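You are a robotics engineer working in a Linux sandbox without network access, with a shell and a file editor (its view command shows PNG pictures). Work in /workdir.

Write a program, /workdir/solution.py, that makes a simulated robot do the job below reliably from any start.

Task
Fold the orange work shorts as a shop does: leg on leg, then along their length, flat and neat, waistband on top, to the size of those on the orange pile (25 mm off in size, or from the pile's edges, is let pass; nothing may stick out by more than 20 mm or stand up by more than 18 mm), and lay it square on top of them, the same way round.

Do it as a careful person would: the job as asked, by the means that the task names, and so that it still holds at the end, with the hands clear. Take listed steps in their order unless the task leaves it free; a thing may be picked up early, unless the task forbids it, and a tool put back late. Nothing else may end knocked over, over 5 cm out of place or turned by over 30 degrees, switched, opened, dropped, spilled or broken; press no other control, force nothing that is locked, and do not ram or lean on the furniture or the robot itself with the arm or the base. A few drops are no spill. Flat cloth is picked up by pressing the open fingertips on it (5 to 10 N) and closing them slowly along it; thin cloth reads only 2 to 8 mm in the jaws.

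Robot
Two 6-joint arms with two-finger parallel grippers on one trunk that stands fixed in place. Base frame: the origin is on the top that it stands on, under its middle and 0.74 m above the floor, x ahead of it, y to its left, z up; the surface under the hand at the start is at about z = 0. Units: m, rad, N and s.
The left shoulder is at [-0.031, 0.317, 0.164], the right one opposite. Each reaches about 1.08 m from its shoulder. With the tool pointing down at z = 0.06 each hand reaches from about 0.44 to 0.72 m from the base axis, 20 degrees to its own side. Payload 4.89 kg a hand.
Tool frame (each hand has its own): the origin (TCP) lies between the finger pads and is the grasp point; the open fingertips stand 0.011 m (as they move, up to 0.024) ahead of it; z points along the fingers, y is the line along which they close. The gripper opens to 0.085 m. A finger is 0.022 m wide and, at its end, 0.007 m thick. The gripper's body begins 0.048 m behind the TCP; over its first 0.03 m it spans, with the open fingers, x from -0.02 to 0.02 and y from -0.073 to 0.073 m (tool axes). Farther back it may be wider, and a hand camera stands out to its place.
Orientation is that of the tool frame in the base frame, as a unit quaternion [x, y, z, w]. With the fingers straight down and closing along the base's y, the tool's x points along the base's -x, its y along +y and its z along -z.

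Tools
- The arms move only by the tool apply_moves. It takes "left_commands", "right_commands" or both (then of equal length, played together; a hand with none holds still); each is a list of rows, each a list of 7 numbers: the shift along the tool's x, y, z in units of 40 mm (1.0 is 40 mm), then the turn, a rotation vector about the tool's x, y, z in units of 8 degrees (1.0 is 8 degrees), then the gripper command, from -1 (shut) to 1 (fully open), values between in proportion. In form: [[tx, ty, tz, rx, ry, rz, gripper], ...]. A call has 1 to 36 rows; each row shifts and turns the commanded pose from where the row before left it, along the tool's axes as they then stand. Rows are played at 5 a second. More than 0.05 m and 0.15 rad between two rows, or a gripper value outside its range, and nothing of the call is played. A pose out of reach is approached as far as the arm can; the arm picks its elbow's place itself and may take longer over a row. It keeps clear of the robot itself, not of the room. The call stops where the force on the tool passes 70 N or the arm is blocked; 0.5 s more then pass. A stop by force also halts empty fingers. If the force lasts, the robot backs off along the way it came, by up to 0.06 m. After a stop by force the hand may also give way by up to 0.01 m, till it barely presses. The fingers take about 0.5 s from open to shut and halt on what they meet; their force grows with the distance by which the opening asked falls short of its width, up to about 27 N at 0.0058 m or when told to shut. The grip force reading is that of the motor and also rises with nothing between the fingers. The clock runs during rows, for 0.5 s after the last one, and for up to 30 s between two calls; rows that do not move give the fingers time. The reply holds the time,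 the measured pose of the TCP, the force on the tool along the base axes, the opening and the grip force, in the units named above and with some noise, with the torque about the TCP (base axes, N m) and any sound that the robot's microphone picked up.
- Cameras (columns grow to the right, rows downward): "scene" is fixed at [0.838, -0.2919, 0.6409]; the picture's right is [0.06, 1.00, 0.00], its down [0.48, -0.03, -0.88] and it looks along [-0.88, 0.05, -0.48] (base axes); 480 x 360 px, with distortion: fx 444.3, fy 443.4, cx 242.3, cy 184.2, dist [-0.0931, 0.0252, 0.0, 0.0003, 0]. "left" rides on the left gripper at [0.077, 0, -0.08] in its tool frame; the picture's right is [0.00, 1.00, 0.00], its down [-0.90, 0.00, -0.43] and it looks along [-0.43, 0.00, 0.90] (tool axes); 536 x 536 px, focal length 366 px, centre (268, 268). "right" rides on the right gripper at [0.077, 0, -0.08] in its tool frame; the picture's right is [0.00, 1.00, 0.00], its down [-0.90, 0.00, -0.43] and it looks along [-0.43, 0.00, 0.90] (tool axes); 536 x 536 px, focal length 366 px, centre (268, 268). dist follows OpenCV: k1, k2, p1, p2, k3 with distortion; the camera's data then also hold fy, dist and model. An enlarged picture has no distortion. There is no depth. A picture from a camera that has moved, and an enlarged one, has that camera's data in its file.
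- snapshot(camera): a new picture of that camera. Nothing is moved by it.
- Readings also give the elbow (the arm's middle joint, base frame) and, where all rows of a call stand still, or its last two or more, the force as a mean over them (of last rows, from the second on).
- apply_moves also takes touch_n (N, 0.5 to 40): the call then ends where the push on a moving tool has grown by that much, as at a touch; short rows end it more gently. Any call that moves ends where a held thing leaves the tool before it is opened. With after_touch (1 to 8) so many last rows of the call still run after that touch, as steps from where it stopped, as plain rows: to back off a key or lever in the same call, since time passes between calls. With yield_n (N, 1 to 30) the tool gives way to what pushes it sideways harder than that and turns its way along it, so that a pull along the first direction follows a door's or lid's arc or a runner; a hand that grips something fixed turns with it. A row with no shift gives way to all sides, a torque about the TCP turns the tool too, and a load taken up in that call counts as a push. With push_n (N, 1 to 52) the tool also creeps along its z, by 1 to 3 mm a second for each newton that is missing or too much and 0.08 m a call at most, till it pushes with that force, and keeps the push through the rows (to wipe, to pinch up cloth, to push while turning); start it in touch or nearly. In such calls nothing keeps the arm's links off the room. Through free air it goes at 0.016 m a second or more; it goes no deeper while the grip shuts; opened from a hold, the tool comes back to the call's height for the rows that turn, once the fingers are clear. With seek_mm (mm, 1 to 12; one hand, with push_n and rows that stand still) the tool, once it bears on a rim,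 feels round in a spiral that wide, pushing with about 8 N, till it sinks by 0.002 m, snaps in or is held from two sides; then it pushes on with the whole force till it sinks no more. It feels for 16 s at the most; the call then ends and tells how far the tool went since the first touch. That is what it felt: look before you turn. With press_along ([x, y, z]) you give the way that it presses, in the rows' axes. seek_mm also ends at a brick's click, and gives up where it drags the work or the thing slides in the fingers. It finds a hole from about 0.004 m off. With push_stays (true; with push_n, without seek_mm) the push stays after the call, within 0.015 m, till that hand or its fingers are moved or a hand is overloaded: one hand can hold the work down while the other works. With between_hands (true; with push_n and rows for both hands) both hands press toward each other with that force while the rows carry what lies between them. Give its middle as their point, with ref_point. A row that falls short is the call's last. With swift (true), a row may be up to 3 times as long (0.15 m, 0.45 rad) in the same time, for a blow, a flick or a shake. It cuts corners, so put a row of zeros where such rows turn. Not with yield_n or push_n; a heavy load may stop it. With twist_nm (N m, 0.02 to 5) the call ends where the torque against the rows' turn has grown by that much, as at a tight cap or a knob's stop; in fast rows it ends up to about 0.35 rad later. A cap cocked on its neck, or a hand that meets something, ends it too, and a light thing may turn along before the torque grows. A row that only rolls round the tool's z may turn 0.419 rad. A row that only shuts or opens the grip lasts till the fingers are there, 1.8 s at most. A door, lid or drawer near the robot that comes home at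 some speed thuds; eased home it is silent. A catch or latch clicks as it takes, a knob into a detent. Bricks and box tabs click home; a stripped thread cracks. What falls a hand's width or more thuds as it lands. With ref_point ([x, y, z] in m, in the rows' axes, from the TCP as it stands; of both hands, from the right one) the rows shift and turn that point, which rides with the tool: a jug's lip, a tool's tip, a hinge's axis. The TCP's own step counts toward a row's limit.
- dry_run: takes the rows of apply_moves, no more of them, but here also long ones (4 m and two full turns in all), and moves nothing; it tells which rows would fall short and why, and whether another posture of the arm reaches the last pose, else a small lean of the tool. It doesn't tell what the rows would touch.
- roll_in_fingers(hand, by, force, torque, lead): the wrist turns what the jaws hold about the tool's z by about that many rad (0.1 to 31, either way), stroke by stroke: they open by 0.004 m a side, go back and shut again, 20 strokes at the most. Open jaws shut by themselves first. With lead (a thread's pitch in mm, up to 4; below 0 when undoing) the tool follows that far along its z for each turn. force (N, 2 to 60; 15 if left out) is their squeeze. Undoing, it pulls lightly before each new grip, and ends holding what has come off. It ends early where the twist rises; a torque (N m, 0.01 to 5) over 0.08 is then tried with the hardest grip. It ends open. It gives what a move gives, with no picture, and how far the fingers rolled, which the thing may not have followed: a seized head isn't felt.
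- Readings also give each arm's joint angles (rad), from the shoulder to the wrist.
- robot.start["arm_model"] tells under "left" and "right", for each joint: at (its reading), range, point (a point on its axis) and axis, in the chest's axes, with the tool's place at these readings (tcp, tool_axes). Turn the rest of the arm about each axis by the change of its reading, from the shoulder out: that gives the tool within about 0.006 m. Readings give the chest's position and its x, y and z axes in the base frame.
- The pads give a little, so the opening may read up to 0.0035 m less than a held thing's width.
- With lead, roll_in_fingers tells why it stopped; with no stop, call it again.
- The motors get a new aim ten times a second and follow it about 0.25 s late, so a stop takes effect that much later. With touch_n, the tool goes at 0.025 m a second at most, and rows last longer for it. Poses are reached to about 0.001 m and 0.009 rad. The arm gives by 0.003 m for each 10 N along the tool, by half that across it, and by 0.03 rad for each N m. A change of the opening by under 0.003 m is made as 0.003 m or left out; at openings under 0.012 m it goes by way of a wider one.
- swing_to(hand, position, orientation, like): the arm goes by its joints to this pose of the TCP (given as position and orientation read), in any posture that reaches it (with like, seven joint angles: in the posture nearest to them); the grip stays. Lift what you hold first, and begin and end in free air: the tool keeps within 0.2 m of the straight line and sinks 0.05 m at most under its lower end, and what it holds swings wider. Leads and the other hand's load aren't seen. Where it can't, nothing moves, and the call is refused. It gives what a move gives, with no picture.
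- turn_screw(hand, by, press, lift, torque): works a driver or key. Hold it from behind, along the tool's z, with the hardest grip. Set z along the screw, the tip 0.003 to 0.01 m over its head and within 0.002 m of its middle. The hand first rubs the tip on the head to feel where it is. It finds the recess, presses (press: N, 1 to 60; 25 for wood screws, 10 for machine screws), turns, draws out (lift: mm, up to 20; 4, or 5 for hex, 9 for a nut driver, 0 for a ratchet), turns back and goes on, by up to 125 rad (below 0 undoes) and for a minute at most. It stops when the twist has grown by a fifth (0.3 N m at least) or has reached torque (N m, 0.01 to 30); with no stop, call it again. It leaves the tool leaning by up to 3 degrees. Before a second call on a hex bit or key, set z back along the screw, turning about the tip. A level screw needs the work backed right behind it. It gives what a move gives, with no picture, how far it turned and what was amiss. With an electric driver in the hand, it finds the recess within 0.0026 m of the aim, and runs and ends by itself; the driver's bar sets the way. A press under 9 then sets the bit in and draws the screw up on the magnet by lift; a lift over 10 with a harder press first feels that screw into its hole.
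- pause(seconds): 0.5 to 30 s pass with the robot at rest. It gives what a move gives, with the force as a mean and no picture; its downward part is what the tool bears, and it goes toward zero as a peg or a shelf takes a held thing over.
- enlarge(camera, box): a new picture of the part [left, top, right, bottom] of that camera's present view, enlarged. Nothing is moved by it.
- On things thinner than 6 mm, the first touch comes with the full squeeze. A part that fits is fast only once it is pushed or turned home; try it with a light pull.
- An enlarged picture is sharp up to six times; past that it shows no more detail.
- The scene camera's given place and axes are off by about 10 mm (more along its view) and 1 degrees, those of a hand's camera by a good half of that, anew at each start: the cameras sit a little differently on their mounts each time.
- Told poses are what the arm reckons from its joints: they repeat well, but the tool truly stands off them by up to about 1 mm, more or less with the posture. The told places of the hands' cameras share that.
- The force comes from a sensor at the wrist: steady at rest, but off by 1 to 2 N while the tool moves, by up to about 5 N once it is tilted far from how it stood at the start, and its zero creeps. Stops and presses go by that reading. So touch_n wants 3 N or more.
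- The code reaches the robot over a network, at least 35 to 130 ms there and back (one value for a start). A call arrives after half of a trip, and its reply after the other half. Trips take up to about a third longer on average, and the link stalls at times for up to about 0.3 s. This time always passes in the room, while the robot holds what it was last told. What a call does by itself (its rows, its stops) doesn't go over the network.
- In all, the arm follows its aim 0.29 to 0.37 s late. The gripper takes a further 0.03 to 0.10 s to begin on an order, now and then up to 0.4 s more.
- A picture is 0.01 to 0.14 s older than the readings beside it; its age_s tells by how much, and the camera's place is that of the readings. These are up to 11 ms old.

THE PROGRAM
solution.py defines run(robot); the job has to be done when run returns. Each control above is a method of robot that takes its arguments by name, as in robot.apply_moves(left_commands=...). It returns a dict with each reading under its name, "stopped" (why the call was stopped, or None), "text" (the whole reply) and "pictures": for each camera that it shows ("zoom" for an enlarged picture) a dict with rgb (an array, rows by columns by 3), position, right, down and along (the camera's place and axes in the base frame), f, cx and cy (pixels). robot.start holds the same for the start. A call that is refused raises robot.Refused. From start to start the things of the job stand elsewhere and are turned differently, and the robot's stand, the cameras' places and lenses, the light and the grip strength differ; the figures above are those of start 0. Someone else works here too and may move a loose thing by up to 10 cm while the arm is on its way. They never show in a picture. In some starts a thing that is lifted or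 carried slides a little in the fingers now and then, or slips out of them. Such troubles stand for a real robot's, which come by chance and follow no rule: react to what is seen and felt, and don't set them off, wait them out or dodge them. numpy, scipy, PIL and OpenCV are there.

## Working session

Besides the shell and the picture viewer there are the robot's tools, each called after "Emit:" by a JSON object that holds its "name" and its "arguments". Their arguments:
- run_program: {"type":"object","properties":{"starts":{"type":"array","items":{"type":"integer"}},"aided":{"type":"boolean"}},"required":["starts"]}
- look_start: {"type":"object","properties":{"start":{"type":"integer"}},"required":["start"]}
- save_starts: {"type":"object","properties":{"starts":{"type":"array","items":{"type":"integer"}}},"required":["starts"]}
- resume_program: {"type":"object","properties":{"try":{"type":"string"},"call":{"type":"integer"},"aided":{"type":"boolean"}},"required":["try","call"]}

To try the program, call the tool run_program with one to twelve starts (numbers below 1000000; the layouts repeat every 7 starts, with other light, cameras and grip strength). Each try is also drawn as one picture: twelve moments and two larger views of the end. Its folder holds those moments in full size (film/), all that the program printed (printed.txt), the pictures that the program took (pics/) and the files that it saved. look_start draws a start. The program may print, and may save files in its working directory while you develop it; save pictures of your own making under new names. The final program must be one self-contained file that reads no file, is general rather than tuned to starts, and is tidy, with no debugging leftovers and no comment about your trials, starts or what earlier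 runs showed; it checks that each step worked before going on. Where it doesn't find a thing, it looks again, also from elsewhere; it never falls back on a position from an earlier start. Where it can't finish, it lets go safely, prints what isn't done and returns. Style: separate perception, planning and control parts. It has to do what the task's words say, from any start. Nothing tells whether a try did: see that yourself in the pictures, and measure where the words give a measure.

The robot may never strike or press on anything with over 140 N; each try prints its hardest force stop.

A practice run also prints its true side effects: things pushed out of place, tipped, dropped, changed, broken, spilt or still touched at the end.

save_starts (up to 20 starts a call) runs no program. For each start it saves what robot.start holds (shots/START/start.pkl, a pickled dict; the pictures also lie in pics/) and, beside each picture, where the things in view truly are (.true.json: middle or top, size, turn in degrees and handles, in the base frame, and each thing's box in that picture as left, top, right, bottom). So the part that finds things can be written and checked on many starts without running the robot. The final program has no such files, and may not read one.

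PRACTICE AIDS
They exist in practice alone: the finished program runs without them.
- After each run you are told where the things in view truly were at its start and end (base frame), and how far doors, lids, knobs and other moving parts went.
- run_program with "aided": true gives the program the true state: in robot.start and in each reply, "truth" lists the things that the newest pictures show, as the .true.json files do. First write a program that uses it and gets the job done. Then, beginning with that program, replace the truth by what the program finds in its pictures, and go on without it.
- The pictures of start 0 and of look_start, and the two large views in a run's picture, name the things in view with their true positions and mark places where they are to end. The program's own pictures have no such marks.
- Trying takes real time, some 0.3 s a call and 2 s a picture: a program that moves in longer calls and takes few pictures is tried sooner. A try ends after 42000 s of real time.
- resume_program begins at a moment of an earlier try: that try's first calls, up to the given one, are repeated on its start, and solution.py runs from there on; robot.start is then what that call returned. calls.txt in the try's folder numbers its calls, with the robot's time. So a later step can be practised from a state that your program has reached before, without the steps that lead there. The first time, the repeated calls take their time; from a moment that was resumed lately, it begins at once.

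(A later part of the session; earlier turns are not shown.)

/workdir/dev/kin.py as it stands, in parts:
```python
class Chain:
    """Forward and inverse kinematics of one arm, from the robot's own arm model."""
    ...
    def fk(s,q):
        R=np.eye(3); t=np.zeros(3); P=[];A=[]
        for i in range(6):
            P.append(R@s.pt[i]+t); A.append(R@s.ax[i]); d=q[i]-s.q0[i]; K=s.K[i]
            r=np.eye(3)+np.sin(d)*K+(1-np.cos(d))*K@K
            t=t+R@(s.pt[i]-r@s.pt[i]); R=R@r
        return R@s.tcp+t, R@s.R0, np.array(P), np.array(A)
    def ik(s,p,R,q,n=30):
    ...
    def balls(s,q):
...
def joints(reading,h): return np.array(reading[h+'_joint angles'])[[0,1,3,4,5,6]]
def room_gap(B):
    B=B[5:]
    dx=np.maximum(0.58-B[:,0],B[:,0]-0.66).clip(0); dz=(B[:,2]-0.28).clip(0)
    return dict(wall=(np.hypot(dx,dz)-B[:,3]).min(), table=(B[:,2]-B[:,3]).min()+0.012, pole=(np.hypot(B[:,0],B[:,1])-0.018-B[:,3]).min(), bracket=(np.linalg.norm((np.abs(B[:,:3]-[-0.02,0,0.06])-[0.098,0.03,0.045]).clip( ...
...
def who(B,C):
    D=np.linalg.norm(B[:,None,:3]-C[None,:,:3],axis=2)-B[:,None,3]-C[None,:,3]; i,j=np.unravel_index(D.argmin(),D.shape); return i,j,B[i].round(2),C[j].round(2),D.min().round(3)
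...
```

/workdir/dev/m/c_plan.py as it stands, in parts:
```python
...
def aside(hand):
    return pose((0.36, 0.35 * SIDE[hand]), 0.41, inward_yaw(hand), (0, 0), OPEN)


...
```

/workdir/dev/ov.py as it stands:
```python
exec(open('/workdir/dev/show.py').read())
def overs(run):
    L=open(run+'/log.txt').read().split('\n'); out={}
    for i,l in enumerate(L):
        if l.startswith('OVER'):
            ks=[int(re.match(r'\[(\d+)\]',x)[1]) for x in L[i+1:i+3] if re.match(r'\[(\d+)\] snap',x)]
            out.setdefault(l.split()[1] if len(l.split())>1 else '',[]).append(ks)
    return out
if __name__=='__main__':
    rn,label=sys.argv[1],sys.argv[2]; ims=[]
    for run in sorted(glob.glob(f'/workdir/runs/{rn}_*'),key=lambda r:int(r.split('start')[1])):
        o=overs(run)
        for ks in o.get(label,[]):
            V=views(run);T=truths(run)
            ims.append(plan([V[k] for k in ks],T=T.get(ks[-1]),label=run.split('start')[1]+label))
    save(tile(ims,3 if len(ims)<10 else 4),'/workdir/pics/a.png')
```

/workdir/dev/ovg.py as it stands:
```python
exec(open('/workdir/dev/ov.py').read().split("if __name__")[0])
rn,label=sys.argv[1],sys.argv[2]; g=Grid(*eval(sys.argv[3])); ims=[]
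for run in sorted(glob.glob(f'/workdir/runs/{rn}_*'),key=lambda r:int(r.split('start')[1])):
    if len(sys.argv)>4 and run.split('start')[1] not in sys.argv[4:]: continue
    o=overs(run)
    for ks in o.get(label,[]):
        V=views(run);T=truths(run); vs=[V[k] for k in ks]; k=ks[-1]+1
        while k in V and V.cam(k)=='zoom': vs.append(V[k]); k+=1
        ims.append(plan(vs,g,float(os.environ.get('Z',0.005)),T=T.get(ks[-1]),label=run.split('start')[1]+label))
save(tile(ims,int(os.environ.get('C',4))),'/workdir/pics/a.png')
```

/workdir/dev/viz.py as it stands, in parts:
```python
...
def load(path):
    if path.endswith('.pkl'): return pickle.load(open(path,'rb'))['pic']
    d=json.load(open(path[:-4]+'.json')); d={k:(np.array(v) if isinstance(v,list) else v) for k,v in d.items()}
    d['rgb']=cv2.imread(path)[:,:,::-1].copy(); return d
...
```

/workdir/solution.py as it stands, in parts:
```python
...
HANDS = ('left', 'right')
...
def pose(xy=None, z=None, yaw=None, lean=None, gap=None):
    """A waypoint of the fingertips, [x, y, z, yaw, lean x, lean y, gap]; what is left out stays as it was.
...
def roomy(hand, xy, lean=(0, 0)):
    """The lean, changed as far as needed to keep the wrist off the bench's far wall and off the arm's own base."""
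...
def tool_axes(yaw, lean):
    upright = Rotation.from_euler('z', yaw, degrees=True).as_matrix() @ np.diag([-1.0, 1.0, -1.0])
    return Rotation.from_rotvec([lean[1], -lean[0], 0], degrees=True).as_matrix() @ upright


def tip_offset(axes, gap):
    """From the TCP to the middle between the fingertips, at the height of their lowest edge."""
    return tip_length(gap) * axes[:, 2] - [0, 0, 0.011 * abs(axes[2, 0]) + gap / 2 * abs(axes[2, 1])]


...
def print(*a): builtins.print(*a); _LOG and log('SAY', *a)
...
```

View /workdir/pics/a.png

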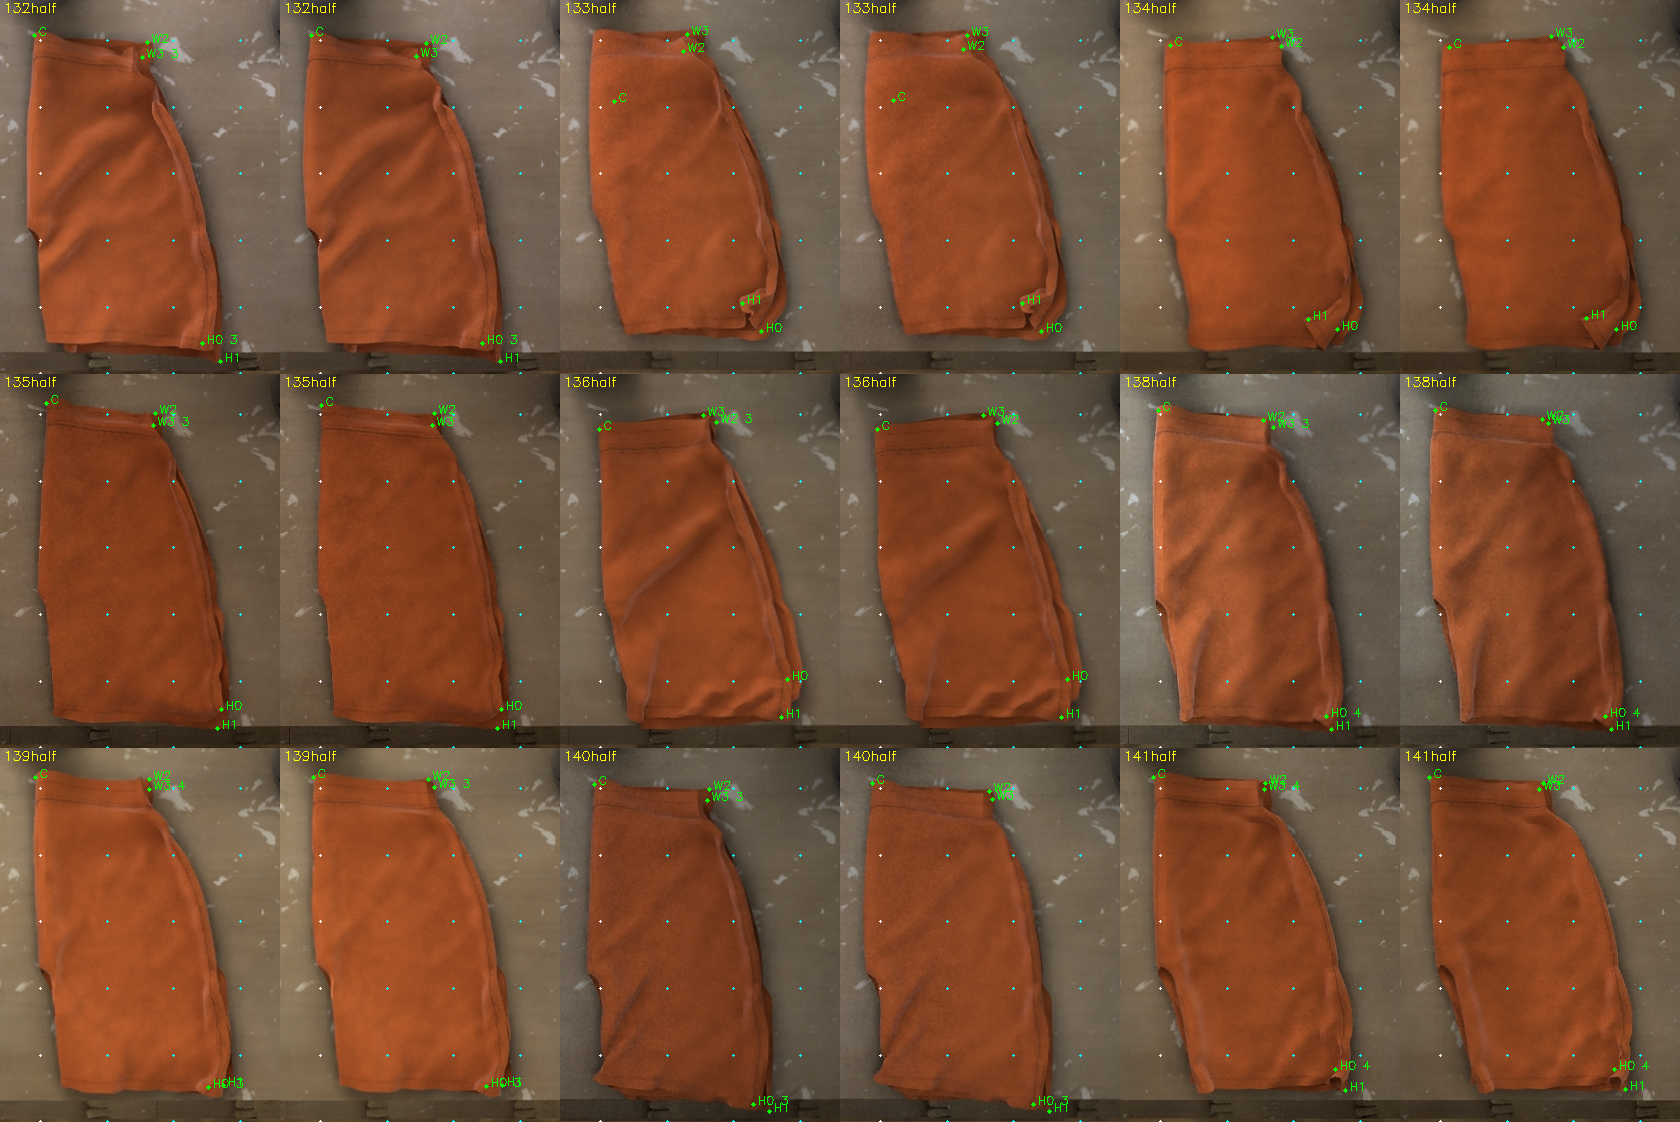

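```bash
cd /workdir && C=5 python3 dev/ovg.py 021 flat "0.04,0.62,-0.36,0.36,0.0021"
```

```text
(no output)
```

View /workdir/pics/a.png

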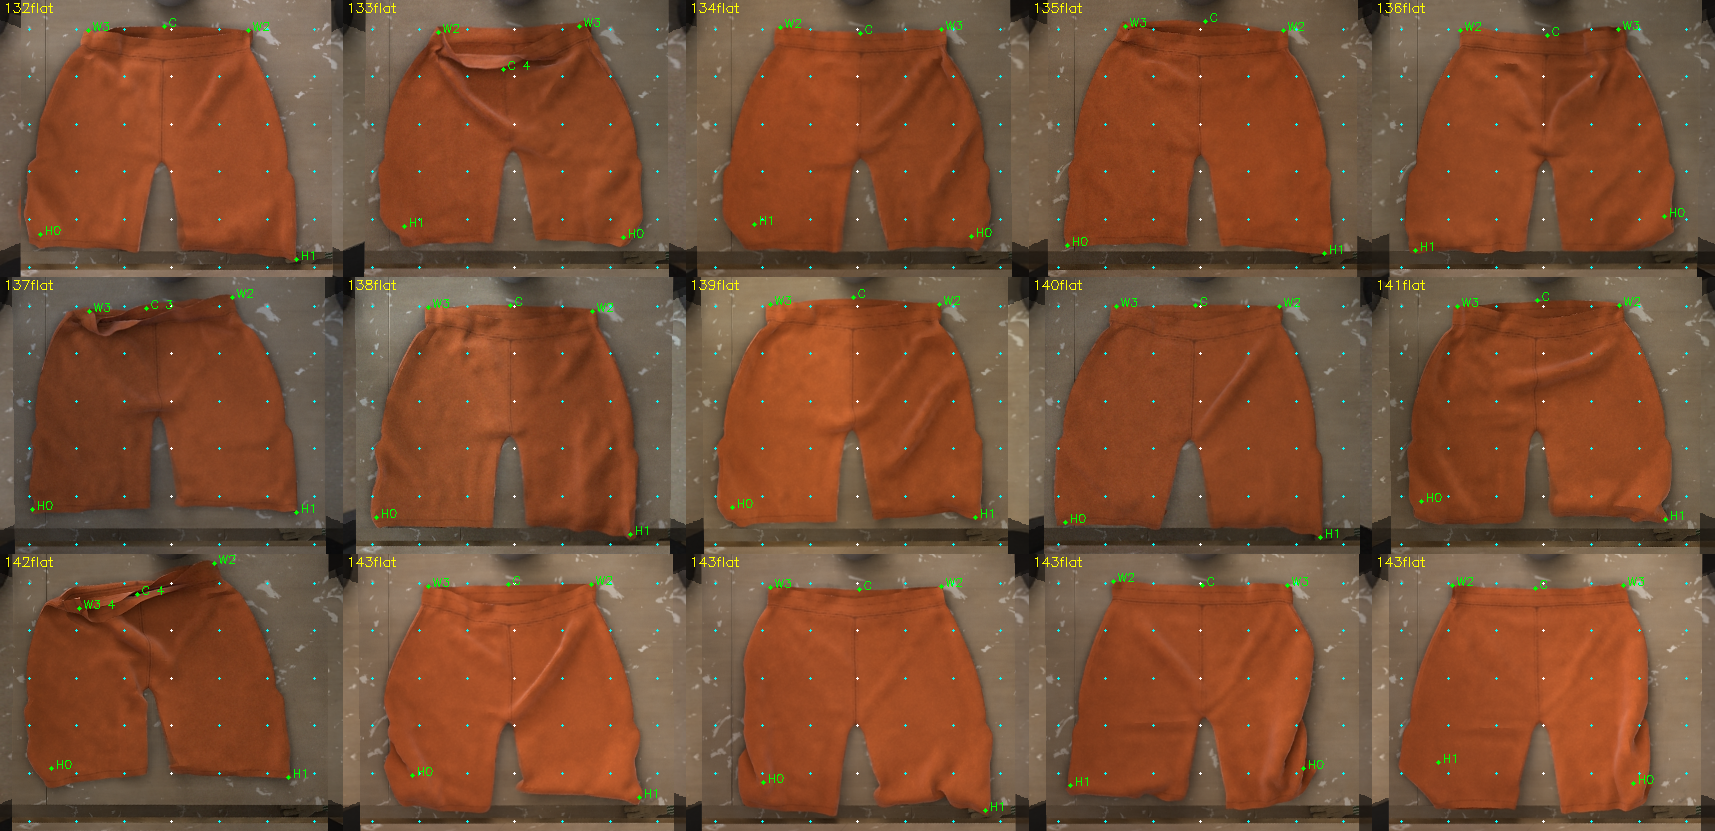

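```bash
cd /workdir && cat dev/kin.py; sed -n '/class Fake/,$p' dev/fake.py | head -60; sed -n 50,58p runs/021_start140/calls.txt | cut -c1-600; grep -n 'fell short' -B3 -A2 runs/021_start142/log.txt | cut -c1-420
```

```text
class Chain:
    """Forward and inverse kinematics of one arm, from the robot's own arm model."""
    def __init__(s, start, hand):
        m=start['arm_model'][hand]; use=[0,1,3,4,5,6]
        C=np.array(start['chest axes'],float).T; o=np.array(start['chest position'],float)
        s.q0=np.array(m['at'])[use]; s.lim=np.array(m['range'])[use]
        s.pt=np.array(m['point'])[use]@C.T+o; s.ax=np.array(m['axis'])[use]@C.T
        s.ax/=np.linalg.norm(s.ax,axis=1)[:,None]
        s.tcp=C@m['tcp']+o; s.R0=Rot.from_matrix(C@np.array(m['tool_axes']).T).as_matrix()
        s.K=[np.array([[0,-a[2],a[1]],[a[2],0,-a[0]],[-a[1],a[0],0]]) for a in s.ax]
    def fk(s,q):
        R=np.eye(3); t=np.zeros(3); P=[];A=[]
        for i in range(6):
            P.append(R@s.pt[i]+t); A.append(R@s.ax[i]); d=q[i]-s.q0[i]; K=s.K[i]
            r=np.eye(3)+np.sin(d)*K+(1-np.cos(d))*K@K
            t=t+R@(s.pt[i]-r@s.pt[i]); R=R@r
        return R@s.tcp+t, R@s.R0, np.array(P), np.array(A)
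    def ik(s,p,R,q,n=30):
        q=np.array(q,float)
        for _ in range(n):
            x,Q,P,A=s.fk(q); e=np.r_[p-x,0.3*cv2.Rodrigues(R@Q.T)[0].ravel()]
            if np.linalg.norm(e)<3e-4: break
            J=np.vstack([np.cross(A,x-P).T,0.3*A.T])
            d=J.T@np.linalg.solve(J@J.T+1e-4*np.eye(6),e)
            q=np.clip(q+d*min(1,0.3/np.abs(d).max()),s.lim[:,0],s.lim[:,1])
        return q,np.linalg.norm(e)
    def balls(s,q):
        x,R,P,A=s.fk(q); out=[]
        def cap(a,b,r,n): out.extend(np.r_[a+(b-a)*t,r] for t in np.linspace(0,1,n))
        side=(P[1]-P[0])/np.linalg.norm(P[1]-P[0])
        cap(P[0]-[0,0,0.09],P[0],0.075,2); cap(P[0],P[1],0.05,3)
        cap(P[1],P[2],0.058,7); cap(P[2]+0.02*side,P[2]-0.131*side,0.065,3); cap(P[2]-0.131*side,P[3],0.048,8)
        cap(P[3]-0.01*side,P[4],0.055,3); cap(P[4],P[5],0.055,3); cap(P[5]-0.01*R[:,2],x-0.13*R[:,2],0.052,3)
        for l in ([0,0,-0.1,0.04],[0,0,-0.055,0.025],[0,0,-0.01,0.013],[0.077,0,-0.09,0.03],[0,0.05,-0.05,0.025],[0,-0.05,-0.05,0.025]):
            out.append(np.r_[x+R@l[:3],l[3]])
        return np.array(out)
def joints(reading,h): return np.array(reading[h+'_joint angles'])[[0,1,3,4,5,6]]
def room_gap(B):
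    B=B[5:]
    dx=np.maximum(0.58-B[:,0],B[:,0]-0.66).clip(0); dz=(B[:,2]-0.28).clip(0)
    return dict(wall=(np.hypot(dx,dz)-B[:,3]).min(), table=(B[:,2]-B[:,3]).min()+0.012, pole=(np.hypot(B[:,0],B[:,1])-0.018-B[:,3]).min(), bracket=(np.linalg.norm((np.abs(B[:,:3]-[-0.02,0,0.06])-[0.098,0.03,0.045]).clip(0),axis=1)-B[:,3]).min())
def pair_gap(B,C): return (np.linalg.norm(B[:,None,:3]-C[None,:,:3],axis=2)-B[:,None,3]-C[None,:,3]).min()
def self_gap(B): return pair_gap(B[:12],B[29:])
def who(B,C):
    D=np.linalg.norm(B[:,None,:3]-C[None,:,:3],axis=2)-B[:,None,3]-C[None,:,3]; i,j=np.unravel_index(D.argmin(),D.shape); return i,j,B[i].round(2),C[j].round(2),D.min().round(3)
_pg=pair_gap
def pair_gap(B,C):
    g=_pg(B,C)
    if g<0.035 and len(B)==len(C) and os.environ.get('WHO'): print('   who',*who(B,C))
    return g
class Fake:
    class Refused(Exception): pass
    def __init__(s,start=0,reading=None):
        s.start=pickle.load(open(f'/workdir/shots/{start}/start.pkl','rb')); s.ch={h:Chain(s.start,h) for h in('left','right')}
        if reading: s.start.update(reading)
        s.q={h:joints(s.start,h) for h in s.ch}; s.state=dict(s.start); s.t=0; s.truth=None
    def apply_moves(s,left_commands=None,right_commands=None,**kw):
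        cmd={h:c for h,c in(('left',left_commands),('right',right_commands)) if c}; n=len(next(iter(cmd.values())))
        pose={h:s.ch[h].fk(s.q[h])[:2] for h in cmd}; worst={}
        for k in range(n):
            for h in cmd:
                r=np.array(cmd[h][k]); p,R=pose[h]; lim=3 if kw.get('swift') else 1
                assert np.linalg.norm(r[:3])*0.04<=0.05*lim and (np.linalg.norm(r[3:6])*np.radians(8)<=0.15*lim or np.abs(r[:5]).max()<1e-3),r
                pose[h]=(p+R@r[:3]*0.04,R@Rot.from_rotvec(r[3:6]*np.radians(8)).as_matrix())
                q,e=s.ch[h].ik(*pose[h],s.q[h]); dq=np.abs(q-s.q[h]).max(); s.q[h]=q
                B=s.ch[h].balls(q); g=room_gap(B); g['reach']=-e if e>0.002 else 1; g['self']=self_gap(B); g['dq']=0.35-dq if dq>0.35 else 1; g['sing']=abs(np.sin(q[4]))*0.15
                for a,b in g.items(): worst[h[0]+'.'+a]=min(worst.get(h[0]+'.'+a,(9,0)),(round(float(b),3),k))
                s.state[h+'_finger_gap']=round(0.0425*(r[6]+1),4)
            worst['pair']=min(worst.get('pair',(9,0)),(round(float(pair_gap(*(s.ch[h].balls(s.q[h]) for h in s.ch))),3),k))
        bad={k:v for k,v in worst.items() if v[0]<0.02}
        for h in s.ch:
            p,R=s.ch[h].fk(s.q[h])[:2]; s.state[h+'_position']=p.round(4).tolist(); s.state[h+'_orientation']=Rot.from_matrix(R).as_quat().tolist()
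            s.state[h+'_joint angles']=np.insert(s.q[h],2,0).round(3).tolist()
        print('   q',*(s.q[h].round(2) for h in cmd),'  !!!! '+str(bad) if bad else '')
        s.t+=n*0.2+0.5; s.state['time']=s.t; s.state['truth']=s.truth
        return dict(s.state)
    def snapshot(s,camera): return dict(s.start)
    def enlarge(s,camera,box): return dict(pictures=dict(zoom=s.start['pictures'][camera]))
    def pause(s,seconds): s.t+=seconds; return dict(s.state)
50 110.3 s apply_moves
51 114.1 s apply_moves
52 117.8 s apply_moves
53 119.5 s apply_moves
54 121.3 s apply_moves
55 122.2 s apply_moves
56 122.9 s apply_moves
57 123.0 s snapshot
58 123.0 s snapshot
157-[118] snap left H [[0.279, -0.226, 0.012], [0.403, -0.487, 0.139]] W [[0.429, -0.49, 0.162], [0.494, -0.508, 0.009]] C [0.495, -0.595, 0.112] top 0.234
158-TIP [ 0.277 -0.235] from [ 0.41 -0.56  0.2 ] L 0.45 H0 0.009 H1 0.281
159-[119] t=260.9 (14 rows 1.8s, real 55) | l [ 0.284 -0.247  0.091] F[0.3, 0.5, -0.1] g55.2 | r [ 0.41  -0.561  0.22 ] F[0.4, 1.0, -1.3] g8.4  left hand out of reach, approached as far as the arm can: row 5 (row 5: the arm would meet the other arm; short by 0.014 m and 0.0 rad)
160:SAY Taking the job up again: the left hand fell short
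161-[120] t=263.8 (11 rows 2.9s, real 89) | l [0.357 0.352 0.417] F[0.3, 0.3, -0.3] g85.3 | r [ 0.41  -0.561  0.219] F[0.4, 1.0, -1.6] g8.4  
162-[121] t=265.7 (6 rows 1.9s, real 62) | l [0.358 0.352 0.417] F[0.4, 0.4, 0.1] g85.3 | r [ 0.409 -0.299  0.155] F[0.3, -0.9, -1.0] g8.4  
```

```bash
cd /workdir && grep -h 'would meet' runs/02[01]_*/log.txt | grep -v 'stopped in row' | awk '!s[$1]++' | cut -c1-330 | head -20; grep -c 'would meet' runs/02[01]_*/log.txt | grep -v ':0'
cat > dev/gap.py <<'E'
import sys,pickle,os
exec(open('/workdir/solution.py').read().split('# ======== development tail')[0]); Rot=Rotation
exec(open('/workdir/dev/kin.py').read())
st=pickle.load(open('/workdir/shots/0/start.pkl','rb')); CH={h:Chain(st,h) for h in HANDS}
def solve(h,wp):
    R=tool_axes(wp[3],wp[4:6]); p=wp[:3]-tip_offset(R,wp[6]); q=joints(st,h); x,Q=CH[h].fk(q)[:2]
    for t in np.linspace(0,1,8)[1:]:
        q,e=CH[h].ik(x+(p-x)*t,tool_axes(wp[3]*t,wp[4:6]*t),q)
    return CH[h].balls(q),e
def gap(l,r):
    (B,e),(C,f)=solve('left',l),solve('right',r); return who(B,C),round(max(e,f),3),round(min(room_gap(B)['wall'],room_gap(C)['wall']),3)
P=lambda xy,z,yaw=0,lean=(0,0),gap=0:pose(xy,z,yaw,lean,gap)
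if __name__=='__main__':
    print('135',*gap(P((0.471,0.352),0.252,0,(-3,0)),P((0.253,0.357),0.268,0,roomy('right',(0.253,0.357),(3,0)))))
    print('140',*gap(P((0.474,0.333),0.30,0,(-3,0)),P((0.254,0.342),0.294,0,(3,0))))
    print('142',*gap(P((0.284,-0.247),0.07,-90),P((0.41,-0.561),0.2,90)))
    for y in (0.37,0.35,0.33,0.31):
        for li,lo in (((3,0),(-3,0)),((3,13),(-3,13)),((3,13),(-3,0)),((3,10),(-3,-10)),((-5,0),(-3,0)),((-8,0),(5,0))):
            print(y,li,lo,*gap(P((0.472,y-0.008),0.256,0,lo),P((0.254,y),0.256,0,li)))
E
python3 dev/gap.py
```

```text
[31] t=62.2 (14 rows 1.8s, real 39) | l [ 0.24  -0.205  0.104] F[0.9, -0.1, 0.3] g55.8 | r [ 0.409 -0.561  0.221] F[0.5, 0.2, -1.1] g4.8  left hand out of reach, approached as far as the arm can: row 5 (row 5: the arm would meet the other arm; short by 0.03 m and 0.017 rad)
[32] t=63.8 (11 rows 1.6s, real 38) | l [ 0.239 -0.205  0.107] F[1.2, -0.6, -0.2] g25.5 | r [ 0.409 -0.561  0.221] F[0.5, 0.3, -1.3] g4.8  left hand out of reach, approached as far as the arm can: row 1 (row 1: the arm would meet the other arm; short by 0.033 m and 0.0 rad)
[123] t=275.9 (20 rows 1.5s, real 5) | l [0.36  0.35  0.421] F[-0.3, -0.2, -0.2] g85.1 | r [ 0.166 -0.363  0.087] F[-0.4, 0.8, 0.5] g20.0  right hand out of reach, approached as far as the arm can: row 4 (row 4: the arm would meet the robot's body; short by 0.011 m and 0.0 rad)
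[134] t=292.6 (36 rows 5.6s, real 39) | l [0.36  0.349 0.421] F[0.1, -0.6, -0.7] g85.1 | r [ 0.167 -0.364  0.073] F[-0.7, 0.2, -0.1] g0.0  right hand out of reach, approached as far as the arm can: row 20 (row 20: the arm would meet the robot's body; short by 0.007 m and 0.0 rad)
[52] t=115.9 (11 rows 1.1s, real 42) | l [0.471 0.352 0.276] F[-2.2, 0.1, -0.6] g6.5 | r [0.253 0.357 0.292] F[2.8, -0.6, -1.6] g6.5  right hand out of reach, approached as far as the arm can: row 2 (row 2: the arm would meet the other arm; short by 0.018 m and 0.0 rad)
[53] t=117.5 (4 rows 1.6s, real 58) | l [0.452 0.303 0.161] F[-0.4, 1.0, 0.0] g6.5 | r [0.254 0.3   0.154] F[-0.4, -0.2, -0.2] g6.5  left hand out of reach, approached as far as the arm can: row 4 (row 4: the arm would meet the other arm; short by 0.008 m and 0.0 rad)
[59] t=123.3 (7 rows 2.1s, real 5) | l [0.451 0.301 0.401] F[-0.9, 0.3, 0.4] g54.0 | r [0.254 0.298 0.401] F[-0.6, -0.2, 0.4] g84.8  right hand out of reach, approached as far as the arm can: row 1 (row 1: the arm would meet the other arm; short by 0.053 m and 0.122 rad)
[65] t=128.1 (7 rows 1.5s, real 4) | l [0.451 0.301 0.401] F[0.0, 0.1, 0.2] g85.3 | r [0.254 0.295 0.401] F[0.3, -0.7, 0.4] g84.8  right hand out of reach, approached as far as the arm can: row 1 (row 1: the arm would meet the other arm; short by 0.052 m and 0.122 rad)
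[71] t=132.6 (7 rows 1.4s, real 3) | l [0.451 0.301 0.401] F[-0.1, 0.2, 0.1] g85.3 | r [0.254 0.294 0.4  ] F[-0.1, -0.1, 0.3] g84.8  right hand out of reach, approached as far as the arm can: row 1 (row 1: the arm would meet the other arm; short by 0.053 m and 0.122 rad)
[77] t=137.2 (7 rows 1.5s, real 3) | l [0.451 0.301 0.401] F[-0.2, 0.0, 0.1] g85.3 | r [0.254 0.29  0.401] F[-0.2, -0.2, 0.4] g84.8  right hand out of reach, approached as far as the arm can: row 1 (row 1: the arm would meet the other arm; short by 0.05 m and 0.122 rad)
[83] t=141.7 (7 rows 1.5s, real 3) | l [0.451 0.301 0.401] F[-0.2, 0.0, 0.2] g85.3 | r [0.255 0.285 0.401] F[-0.2, -0.1, 0.6] g84.8  right hand out of reach, approached as far as the arm can: row 1 (row 1: the arm would meet the other arm; short by 0.049 m and 0.122 rad)
[89] t=146.1 (7 rows 1.4s, real 3) | l [0.451 0.301 0.401] F[0.0, -0.1, 0.1] g85.3 | r [0.255 0.285 0.401] F[-0.2, 0.0, 0.6] g84.8  right hand out of reach, approached as far as the arm can: row 1 (row 1: the arm would meet the other arm; short by 0.054 m and 0.14 rad)
[95] t=150.6 (7 rows 1.4s, real 3) | l [0.451 0.301 0.401] F[0.0, 0.7, 0.9] g85.3 | r [0.255 0.285 0.401] F[-0.1, -0.2, 0.0] g84.8  right hand out of reach, approached as far as the arm can: row 1 (row 1: the arm would meet the other arm; short by 0.054 m and 0.14 rad)
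[101] t=155.1 (7 rows 1.4s, real 3) | l [0.451 0.301 0.401] F[-0.5, 0.9, -0.4] g85.3 | r [0.255 0.285 0.401] F[0.0, -0.2, 0.1] g84.8  right hand out of reach, approached as far as the arm can: row 1 (row 1: the arm would meet the other arm; short by 0.054 m and 0.14 rad)
[107] t=159.7 (7 rows 1.5s, real 3) | l [0.451 0.301 0.401] F[-0.6, 0.7, -0.5] g85.3 | r [0.255 0.285 0.401] F[0.2, -0.1, -0.2] g84.8  right hand out of reach, approached as far as the arm can: row 1 (row 1: the arm would meet the other arm; short by 0.054 m and 0.14 rad)
[113] t=164.2 (7 rows 1.5s, real 3) | l [0.451 0.301 0.401] F[-0.7, 0.8, -0.4] g85.3 | r [0.255 0.285 0.401] F[0.3, 0.1, 0.1] g85.3  right hand out of reach, approached as far as the arm can: row 1 (row 1: the arm would meet the other arm; short by 0.054 m and 0.14 rad)
[119] t=168.8 (7 rows 1.5s, real 3) | l [0.451 0.301 0.401] F[-0.6, 0.8, -0.4] g85.3 | r [0.255 0.285 0.401] F[0.1, 0.0, 0.4] g84.8  right hand out of reach, approached as far as the arm can: row 1 (row 1: the arm would meet the other arm; short by 0.054 m and 0.14 rad)
[125] t=173.3 (7 rows 1.5s, real 3) | l [0.451 0.301 0.401] F[-0.9, 0.9, -0.4] g85.3 | r [0.255 0.285 0.401] F[0.1, 0.1, 0.1] g84.8  right hand out of reach, approached as far as the arm can: row 1 (row 1: the arm would meet the other arm; short by 0.054 m and 0.14 rad)
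[131] t=177.9 (7 rows 1.5s, real 3) | l [0.451 0.301 0.401] F[-0.9, 0.6, -0.4] g85.3 | r [0.255 0.285 0.401] F[0.2, 0.1, 0.3] g84.8  right hand out of reach, approached as far as the arm can: row 1 (row 1: the arm would meet the other arm; short by 0.054 m and 0.14 rad)
[137] t=182.4 (7 rows 1.5s, real 3) | l [0.451 0.301 0.401] F[-0.7, 1.0, -0.5] g85.3 | r [0.255 0.285 0.401] F[0.1, 0.0, 0.4] g84.8  right hand out of reach, approached as far as the arm can: row 1 (row 1: the arm would meet the other arm; short by 0.054 m and 0.14 rad)
runs/020_start121/log.txt:2
runs/020_start124/log.txt:2
runs/021_start135/log.txt:71
runs/021_start138/log.txt:71
runs/021_start140/log.txt:46
runs/021_start142/log.txt:1
135 (np.int64(25), np.int64(23), array([0.39, 0.34, 0.52, 0.06]), array([0.33, 0.21, 0.53, 0.06]), np.float64(0.028)) 0.0 0.09
140 (np.int64(25), np.int64(23), array([0.39, 0.32, 0.57, 0.06]), array([0.33, 0.2 , 0.56, 0.06]), np.float64(0.031)) 0.0 0.104
142 (np.int64(37), np.int64(5), array([ 0.23, -0.25,  0.14,  0.02]), array([ 0.15, -0.32,  0.16,  0.06]), np.float64(0.026)) 0.0 0.095
0.37 (3, 0) (-3, 0) (np.int64(25), np.int64(23), array([0.39, 0.34, 0.53, 0.06]), array([0.33, 0.23, 0.52, 0.06]), np.float64(0.023)) 0.0 0.091
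0.37 (3, 13) (-3, 13) (np.int64(25), np.int64(23), array([0.39, 0.3 , 0.52, 0.06]), array([0.33, 0.17, 0.49, 0.06]), np.float64(0.039)) 0.0 0.086
0.37 (3, 13) (-3, 0) (np.int64(7), np.int64(35), array([0.05, 0.32, 0.3 , 0.06]), array([0.17, 0.34, 0.36, 0.03]), np.float64(0.048)) 0.0 0.091
0.37 (3, 10) (-3, -10) (np.int64(7), np.int64(35), array([0.06, 0.32, 0.3 , 0.06]), array([0.17, 0.35, 0.36, 0.03]), np.float64(0.042)) 0.0 0.087
0.37 (-5, 0) (-3, 0) (np.int64(25), np.int64(23), array([0.39, 0.34, 0.53, 0.06]), array([0.36, 0.22, 0.53, 0.06]), np.float64(0.015)) 0.0 0.091
0.37 (-8, 0) (5, 0) (np.int64(25), np.int64(27), array([0.35, 0.34, 0.51, 0.06]), array([0.26, 0.32, 0.47, 0.06]), np.float64(-0.011)) 0.0 0.098
0.35 (3, 0) (-3, 0) (np.int64(25), np.int64(23), array([0.39, 0.33, 0.53, 0.06]), array([0.33, 0.2 , 0.52, 0.06]), np.float64(0.028)) 0.0 0.091
0.35 (3, 13) (-3, 13) (np.int64(25), np.int64(23), array([0.39, 0.28, 0.52, 0.06]), array([0.32, 0.14, 0.49, 0.06]), np.float64(0.045)) 0.0 0.086
0.35 (3, 13) (-3, 0) (np.int64(7), np.int64(35), array([0.05, 0.32, 0.3 , 0.06]), array([0.17, 0.32, 0.36, 0.03]), np.float64(0.049)) 0.0 0.091
0.35 (3, 10) (-3, -10) (np.int64(7), np.int64(35), array([0.06, 0.32, 0.3 , 0.06]), array([0.17, 0.33, 0.36, 0.03]), np.float64(0.043)) 0.0 0.087
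0.35 (-5, 0) (-3, 0) (np.int64(25), np.int64(23), array([0.39, 0.33, 0.53, 0.06]), array([0.36, 0.2 , 0.53, 0.06]), np.float64(0.021)) 0.0 0.091
0.35 (-8, 0) (5, 0) (np.int64(25), np.int64(27), array([0.35, 0.33, 0.51, 0.06]), array([0.26, 0.31, 0.47, 0.06]), np.float64(-0.011)) 0.0 0.098
0.33 (3, 0) (-3, 0) (np.int64(25), np.int64(23), array([0.39, 0.31, 0.53, 0.06]), array([0.33, 0.18, 0.52, 0.06]), np.float64(0.034)) 0.0 0.091
0.33 (3, 13) (-3, 13) (np.int64(25), np.int64(23), array([0.39, 0.27, 0.52, 0.06]), array([0.32, 0.12, 0.49, 0.06]), np.float64(0.051)) 0.0 0.086
0.33 (3, 13) (-3, 0) (np.int64(7), np.int64(35), array([0.04, 0.32, 0.3 , 0.06]), array([0.17, 0.3 , 0.36, 0.03]), np.float64(0.054)) 0.0 0.091
0.33 (3, 10) (-3, -10) (np.int64(7), np.int64(35), array([0.05, 0.32, 0.3 , 0.06]), array([0.17, 0.31, 0.36, 0.03]), np.float64(0.046)) 0.0 0.087
0.33 (-5, 0) (-3, 0) (np.int64(25), np.int64(23), array([0.39, 0.31, 0.53, 0.06]), array([0.36, 0.18, 0.53, 0.06]), np.float64(0.027)) 0.0 0.091
0.33 (-8, 0) (5, 0) (np.int64(25), np.int64(27), array([0.35, 0.31, 0.51, 0.06]), array([0.26, 0.29, 0.47, 0.06]), np.float64(-0.01)) 0.0 0.098
0.31 (3, 0) (-3, 0) (np.int64(25), np.int64(23), array([0.39, 0.3 , 0.53, 0.06]), array([0.32, 0.16, 0.52, 0.06]), np.float64(0.039)) 0.0 0.091
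0.31 (3, 13) (-3, 13) (np.int64(25), np.int64(23), array([0.39, 0.25, 0.52, 0.06]), array([0.32, 0.1 , 0.49, 0.06]), np.float64(0.057)) 0.0 0.086
0.31 (3, 13) (-3, 0) (np.int64(7), np.int64(35), array([0.04, 0.33, 0.3 , 0.06]), array([0.17, 0.28, 0.36, 0.03]), np.float64(0.06)) 0.0 0.091
0.31 (3, 10) (-3, -10) (np.int64(7), np.int64(35), array([0.05, 0.32, 0.3 , 0.06]), array([0.17, 0.29, 0.36, 0.03]), np.float64(0.053)) 0.0 0.087
0.31 (-5, 0) (-3, 0) (np.int64(25), np.int64(23), array([0.39, 0.3 , 0.53, 0.06]), array([0.35, 0.16, 0.53, 0.06]), np.float64(0.033)) 0.0 0.091
0.31 (-8, 0) (5, 0) (np.int64(25), np.int64(27), array([0.35, 0.3 , 0.51, 0.06]), array([0.26, 0.27, 0.47, 0.06]), np.float64(-0.008)) 0.0 0.098
```

```bash
cd /workdir && cat > dev/gap2.py <<'E'
exec(open('/workdir/dev/gap.py').read().split("if __name__")[0])
for z in (0.14,0.38):
  l,r=P((0.451,0.301),z,0,gap=0.05),P((0.254,0.298),z,0,gap=0.05)
  print('z',z,*gap(l,r))
  for name,d in (('x',(1,0,0)),('-x',(-1,0,0)),('y',(0,1,0)),('-y',(0,-1,0)),('z',(0,0,1)),('-z',(0,0,-1))):
    D=np.r_[np.array(d)*0.05,0,0,0,0]; print(name,'left',gap(l+D,r)[0][-1],'right',gap(l,r+D)[0][-1])
  print('aside',[gap(l,r+(aside('right')-r)*t)[0][-1] for t in np.linspace(0,0.5,7)])
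E
python3 dev/gap2.py; sed -n '77,140p' runs/021_start138/log.txt | grep '^\[' | grep -v snap | cut -c1-360 | head -12; grep -n 'GRASP\|SAY' runs/021_start138/log.txt | tail -22 | cut -c1-200
```

```text
z 0.14 (np.int64(25), np.int64(29), array([0.35, 0.3 , 0.4 , 0.06]), array([0.25, 0.3 , 0.31, 0.05]), np.float64(0.025)) 0.0 0.076
x left 0.028 right -0.013
-x left -0.014 right -0.013
y left 0.023 right -0.013
-y left 0.002 right 0.034
z left 0.035 right -0.002
-z left -0.002 right 0.031
aside [np.float64(0.025), np.float64(0.017), np.float64(0.034), np.float64(0.069), np.float64(0.114), np.float64(0.165), np.float64(0.218)]
z 0.38 (np.int64(25), np.int64(29), array([0.35, 0.3 , 0.64, 0.06]), array([0.25, 0.3 , 0.55, 0.05]), np.float64(0.026)) 0.0 0.171
x left 0.053 right -0.013
-x left -0.014 right 0.044
y left 0.031 right -0.018
-y left 0.003 right 0.034
z left 0.035 right -0.002
-z left -0.002 right 0.035
aside [np.float64(0.026), np.float64(0.029), np.float64(0.052), np.float64(0.088), np.float64(0.132), np.float64(0.179), np.float64(0.228)]
[60] t=125.2 (7 rows 2.0s, real 4) | l [0.453 0.303 0.164] F[0.2, 0.0, -0.1] g54.0 | r [0.254 0.296 0.163] F[-0.5, 0.4, -0.4] g85.1  right hand out of reach, approached as far as the arm can: row 1 (row 1: the arm would meet the other arm; short by 0.056 m and 0.122 rad)
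[61] t=126.5 (2 rows 1.3s, real 3) | l [0.453 0.303 0.164] F[0.2, -0.1, 0.2] g85.1 | r [0.255 0.296 0.163] F[-0.4, 0.6, -0.4] g85.1  
[62] t=128.4 (4 rows 1.9s, real 5) | l [0.452 0.302 0.172] F[0.0, -0.1, -0.8] g85.1 | r [0.254 0.296 0.199] F[-0.1, 0.1, -0.1] g85.1  left hand out of reach, approached as far as the arm can: row 1 (row 1: the arm would meet the other arm; short by 0.03 m and 0.0 rad)
[63] t=129.2 (7 rows 0.8s, real 2) | l [0.452 0.302 0.172] F[0.4, -0.1, -0.2] g85.1 | r [0.254 0.296 0.199] F[0.0, 0.1, 0.1] g85.1 stopped in row 2 (left hand): the arm was blocked (arm near the other  left hand out of reach, approached as far as the arm can: row 1 (row 1: the arm would meet the other arm; short by 0.024 m and 0.105 rad) right hand out of re
[66] t=130.7 (7 rows 1.5s, real 3) | l [0.452 0.302 0.172] F[0.2, 0.0, -0.7] g85.1 | r [0.254 0.296 0.199] F[-0.1, 0.2, -0.2] g85.1  right hand out of reach, approached as far as the arm can: row 1 (row 1: the arm would meet the other arm; short by 0.058 m and 0.14 rad)
[67] t=131.8 (2 rows 1.1s, real 3) | l [0.452 0.302 0.172] F[0.3, -0.3, -0.2] g85.1 | r [0.254 0.296 0.199] F[-0.2, -0.1, 0.0] g85.1  
[68] t=132.8 (4 rows 1.0s, real 2) | l [0.452 0.303 0.182] F[0.0, -0.3, -0.7] g85.1 | r [0.254 0.296 0.207] F[-0.2, 0.5, -0.7] g85.1  left hand out of reach, approached as far as the arm can: row 1 (row 1: the arm would meet the other arm; short by 0.026 m and 0.0 rad) right hand out of reach, approached as far as the arm can: row 1
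[69] t=133.5 (7 rows 0.7s, real 2) | l [0.452 0.302 0.182] F[0.1, -0.2, -0.1] g85.1 | r [0.254 0.296 0.207] F[-0.3, 0.1, -0.3] g85.1 stopped in row 1 (left hand): the arm was blocked (arm near the other  left hand out of reach, approached as far as the arm can: row 1 (row 1: the arm would meet the other arm; short by 0.024 m and 0.105 rad) right hand out of 
[72] t=135.0 (7 rows 1.5s, real 3) | l [0.452 0.303 0.182] F[0.2, -0.3, 0.2] g85.1 | r [0.255 0.295 0.207] F[-0.2, 0.1, -0.4] g85.1  right hand out of reach, approached as far as the arm can: row 1 (row 1: the arm would meet the other arm; short by 0.056 m and 0.122 rad)
[73] t=136.1 (2 rows 1.1s, real 3) | l [0.452 0.303 0.182] F[0.2, -0.5, 0.1] g85.1 | r [0.255 0.295 0.207] F[0.0, 0.1, -0.5] g85.1  
[74] t=137.2 (4 rows 1.1s, real 3) | l [0.452 0.303 0.25 ] F[0.3, -0.3, -0.4] g85.1 | r [0.255 0.294 0.275] F[0.1, -0.1, 0.0] g85.1  left hand out of reach, approached as far as the arm can: row 2 (row 2: the arm would meet the other arm; short by 0.036 m and 0.0 rad) right hand out of reach, approached as far as the arm can: row 2
[75] t=138.0 (7 rows 0.8s, real 2) | l [0.452 0.303 0.25 ] F[0.2, -0.1, -0.6] g85.1 | r [0.255 0.294 0.275] F[-0.2, -0.1, -0.2] g85.1 stopped in row 1 (left hand): the arm was blocked (arm near the other  left hand out of reach, approached as far as the arm can: row 1 (row 1: the arm would meet the other arm; short by 0.02 m and 0.105 rad) right hand out of 
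229:SAY Taking the job up again: the right hand fell short
237:GRASP left [0.352 0.248] 0.052
239:SAY Taking the job up again: the right hand fell short
247:GRASP left [0.292 0.248] 0.052
249:SAY Taking the job up again: the right hand fell short
257:GRASP left [0.45 0.25] 0.052
259:SAY Taking the job up again: the right hand fell short
267:GRASP left [0.286 0.25 ] 0.052
269:SAY Taking the job up again: the right hand fell short
277:GRASP left [0.324 0.248] 0.052
279:SAY Taking the job up again: stopped in row 1 (left hand): the arm was blocked (forearm on the other arm); the commanded pose is now the measured one
287:GRASP left [0.4   0.248] 0.052
289:SAY Taking the job up again: stopped in row 1 (left hand): the arm was blocked (forearm on the other arm); the commanded pose is now the measured one
297:GRASP left [0.286 0.25 ] 0.052
299:SAY Taking the job up again: stopped in row 2 (right hand): the arm was blocked; the commanded pose is now the measured one
307:GRASP left [0.382 0.246] 0.052
318:SAY Taking the job up again: the end of the trailed shorts is out of reach
328:GRASP left [0.402 0.284] 0.041
339:SAY Taking the job up again: the end of the trailed shorts is out of reach
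349:GRASP left [0.388 0.29 ] 0.039
360:SAY Taking the job up again: the end of the trailed shorts is out of reach
371:SAY Not done: the shorts are not folded on the pile, because the shorts could not be laid flat in time.
```

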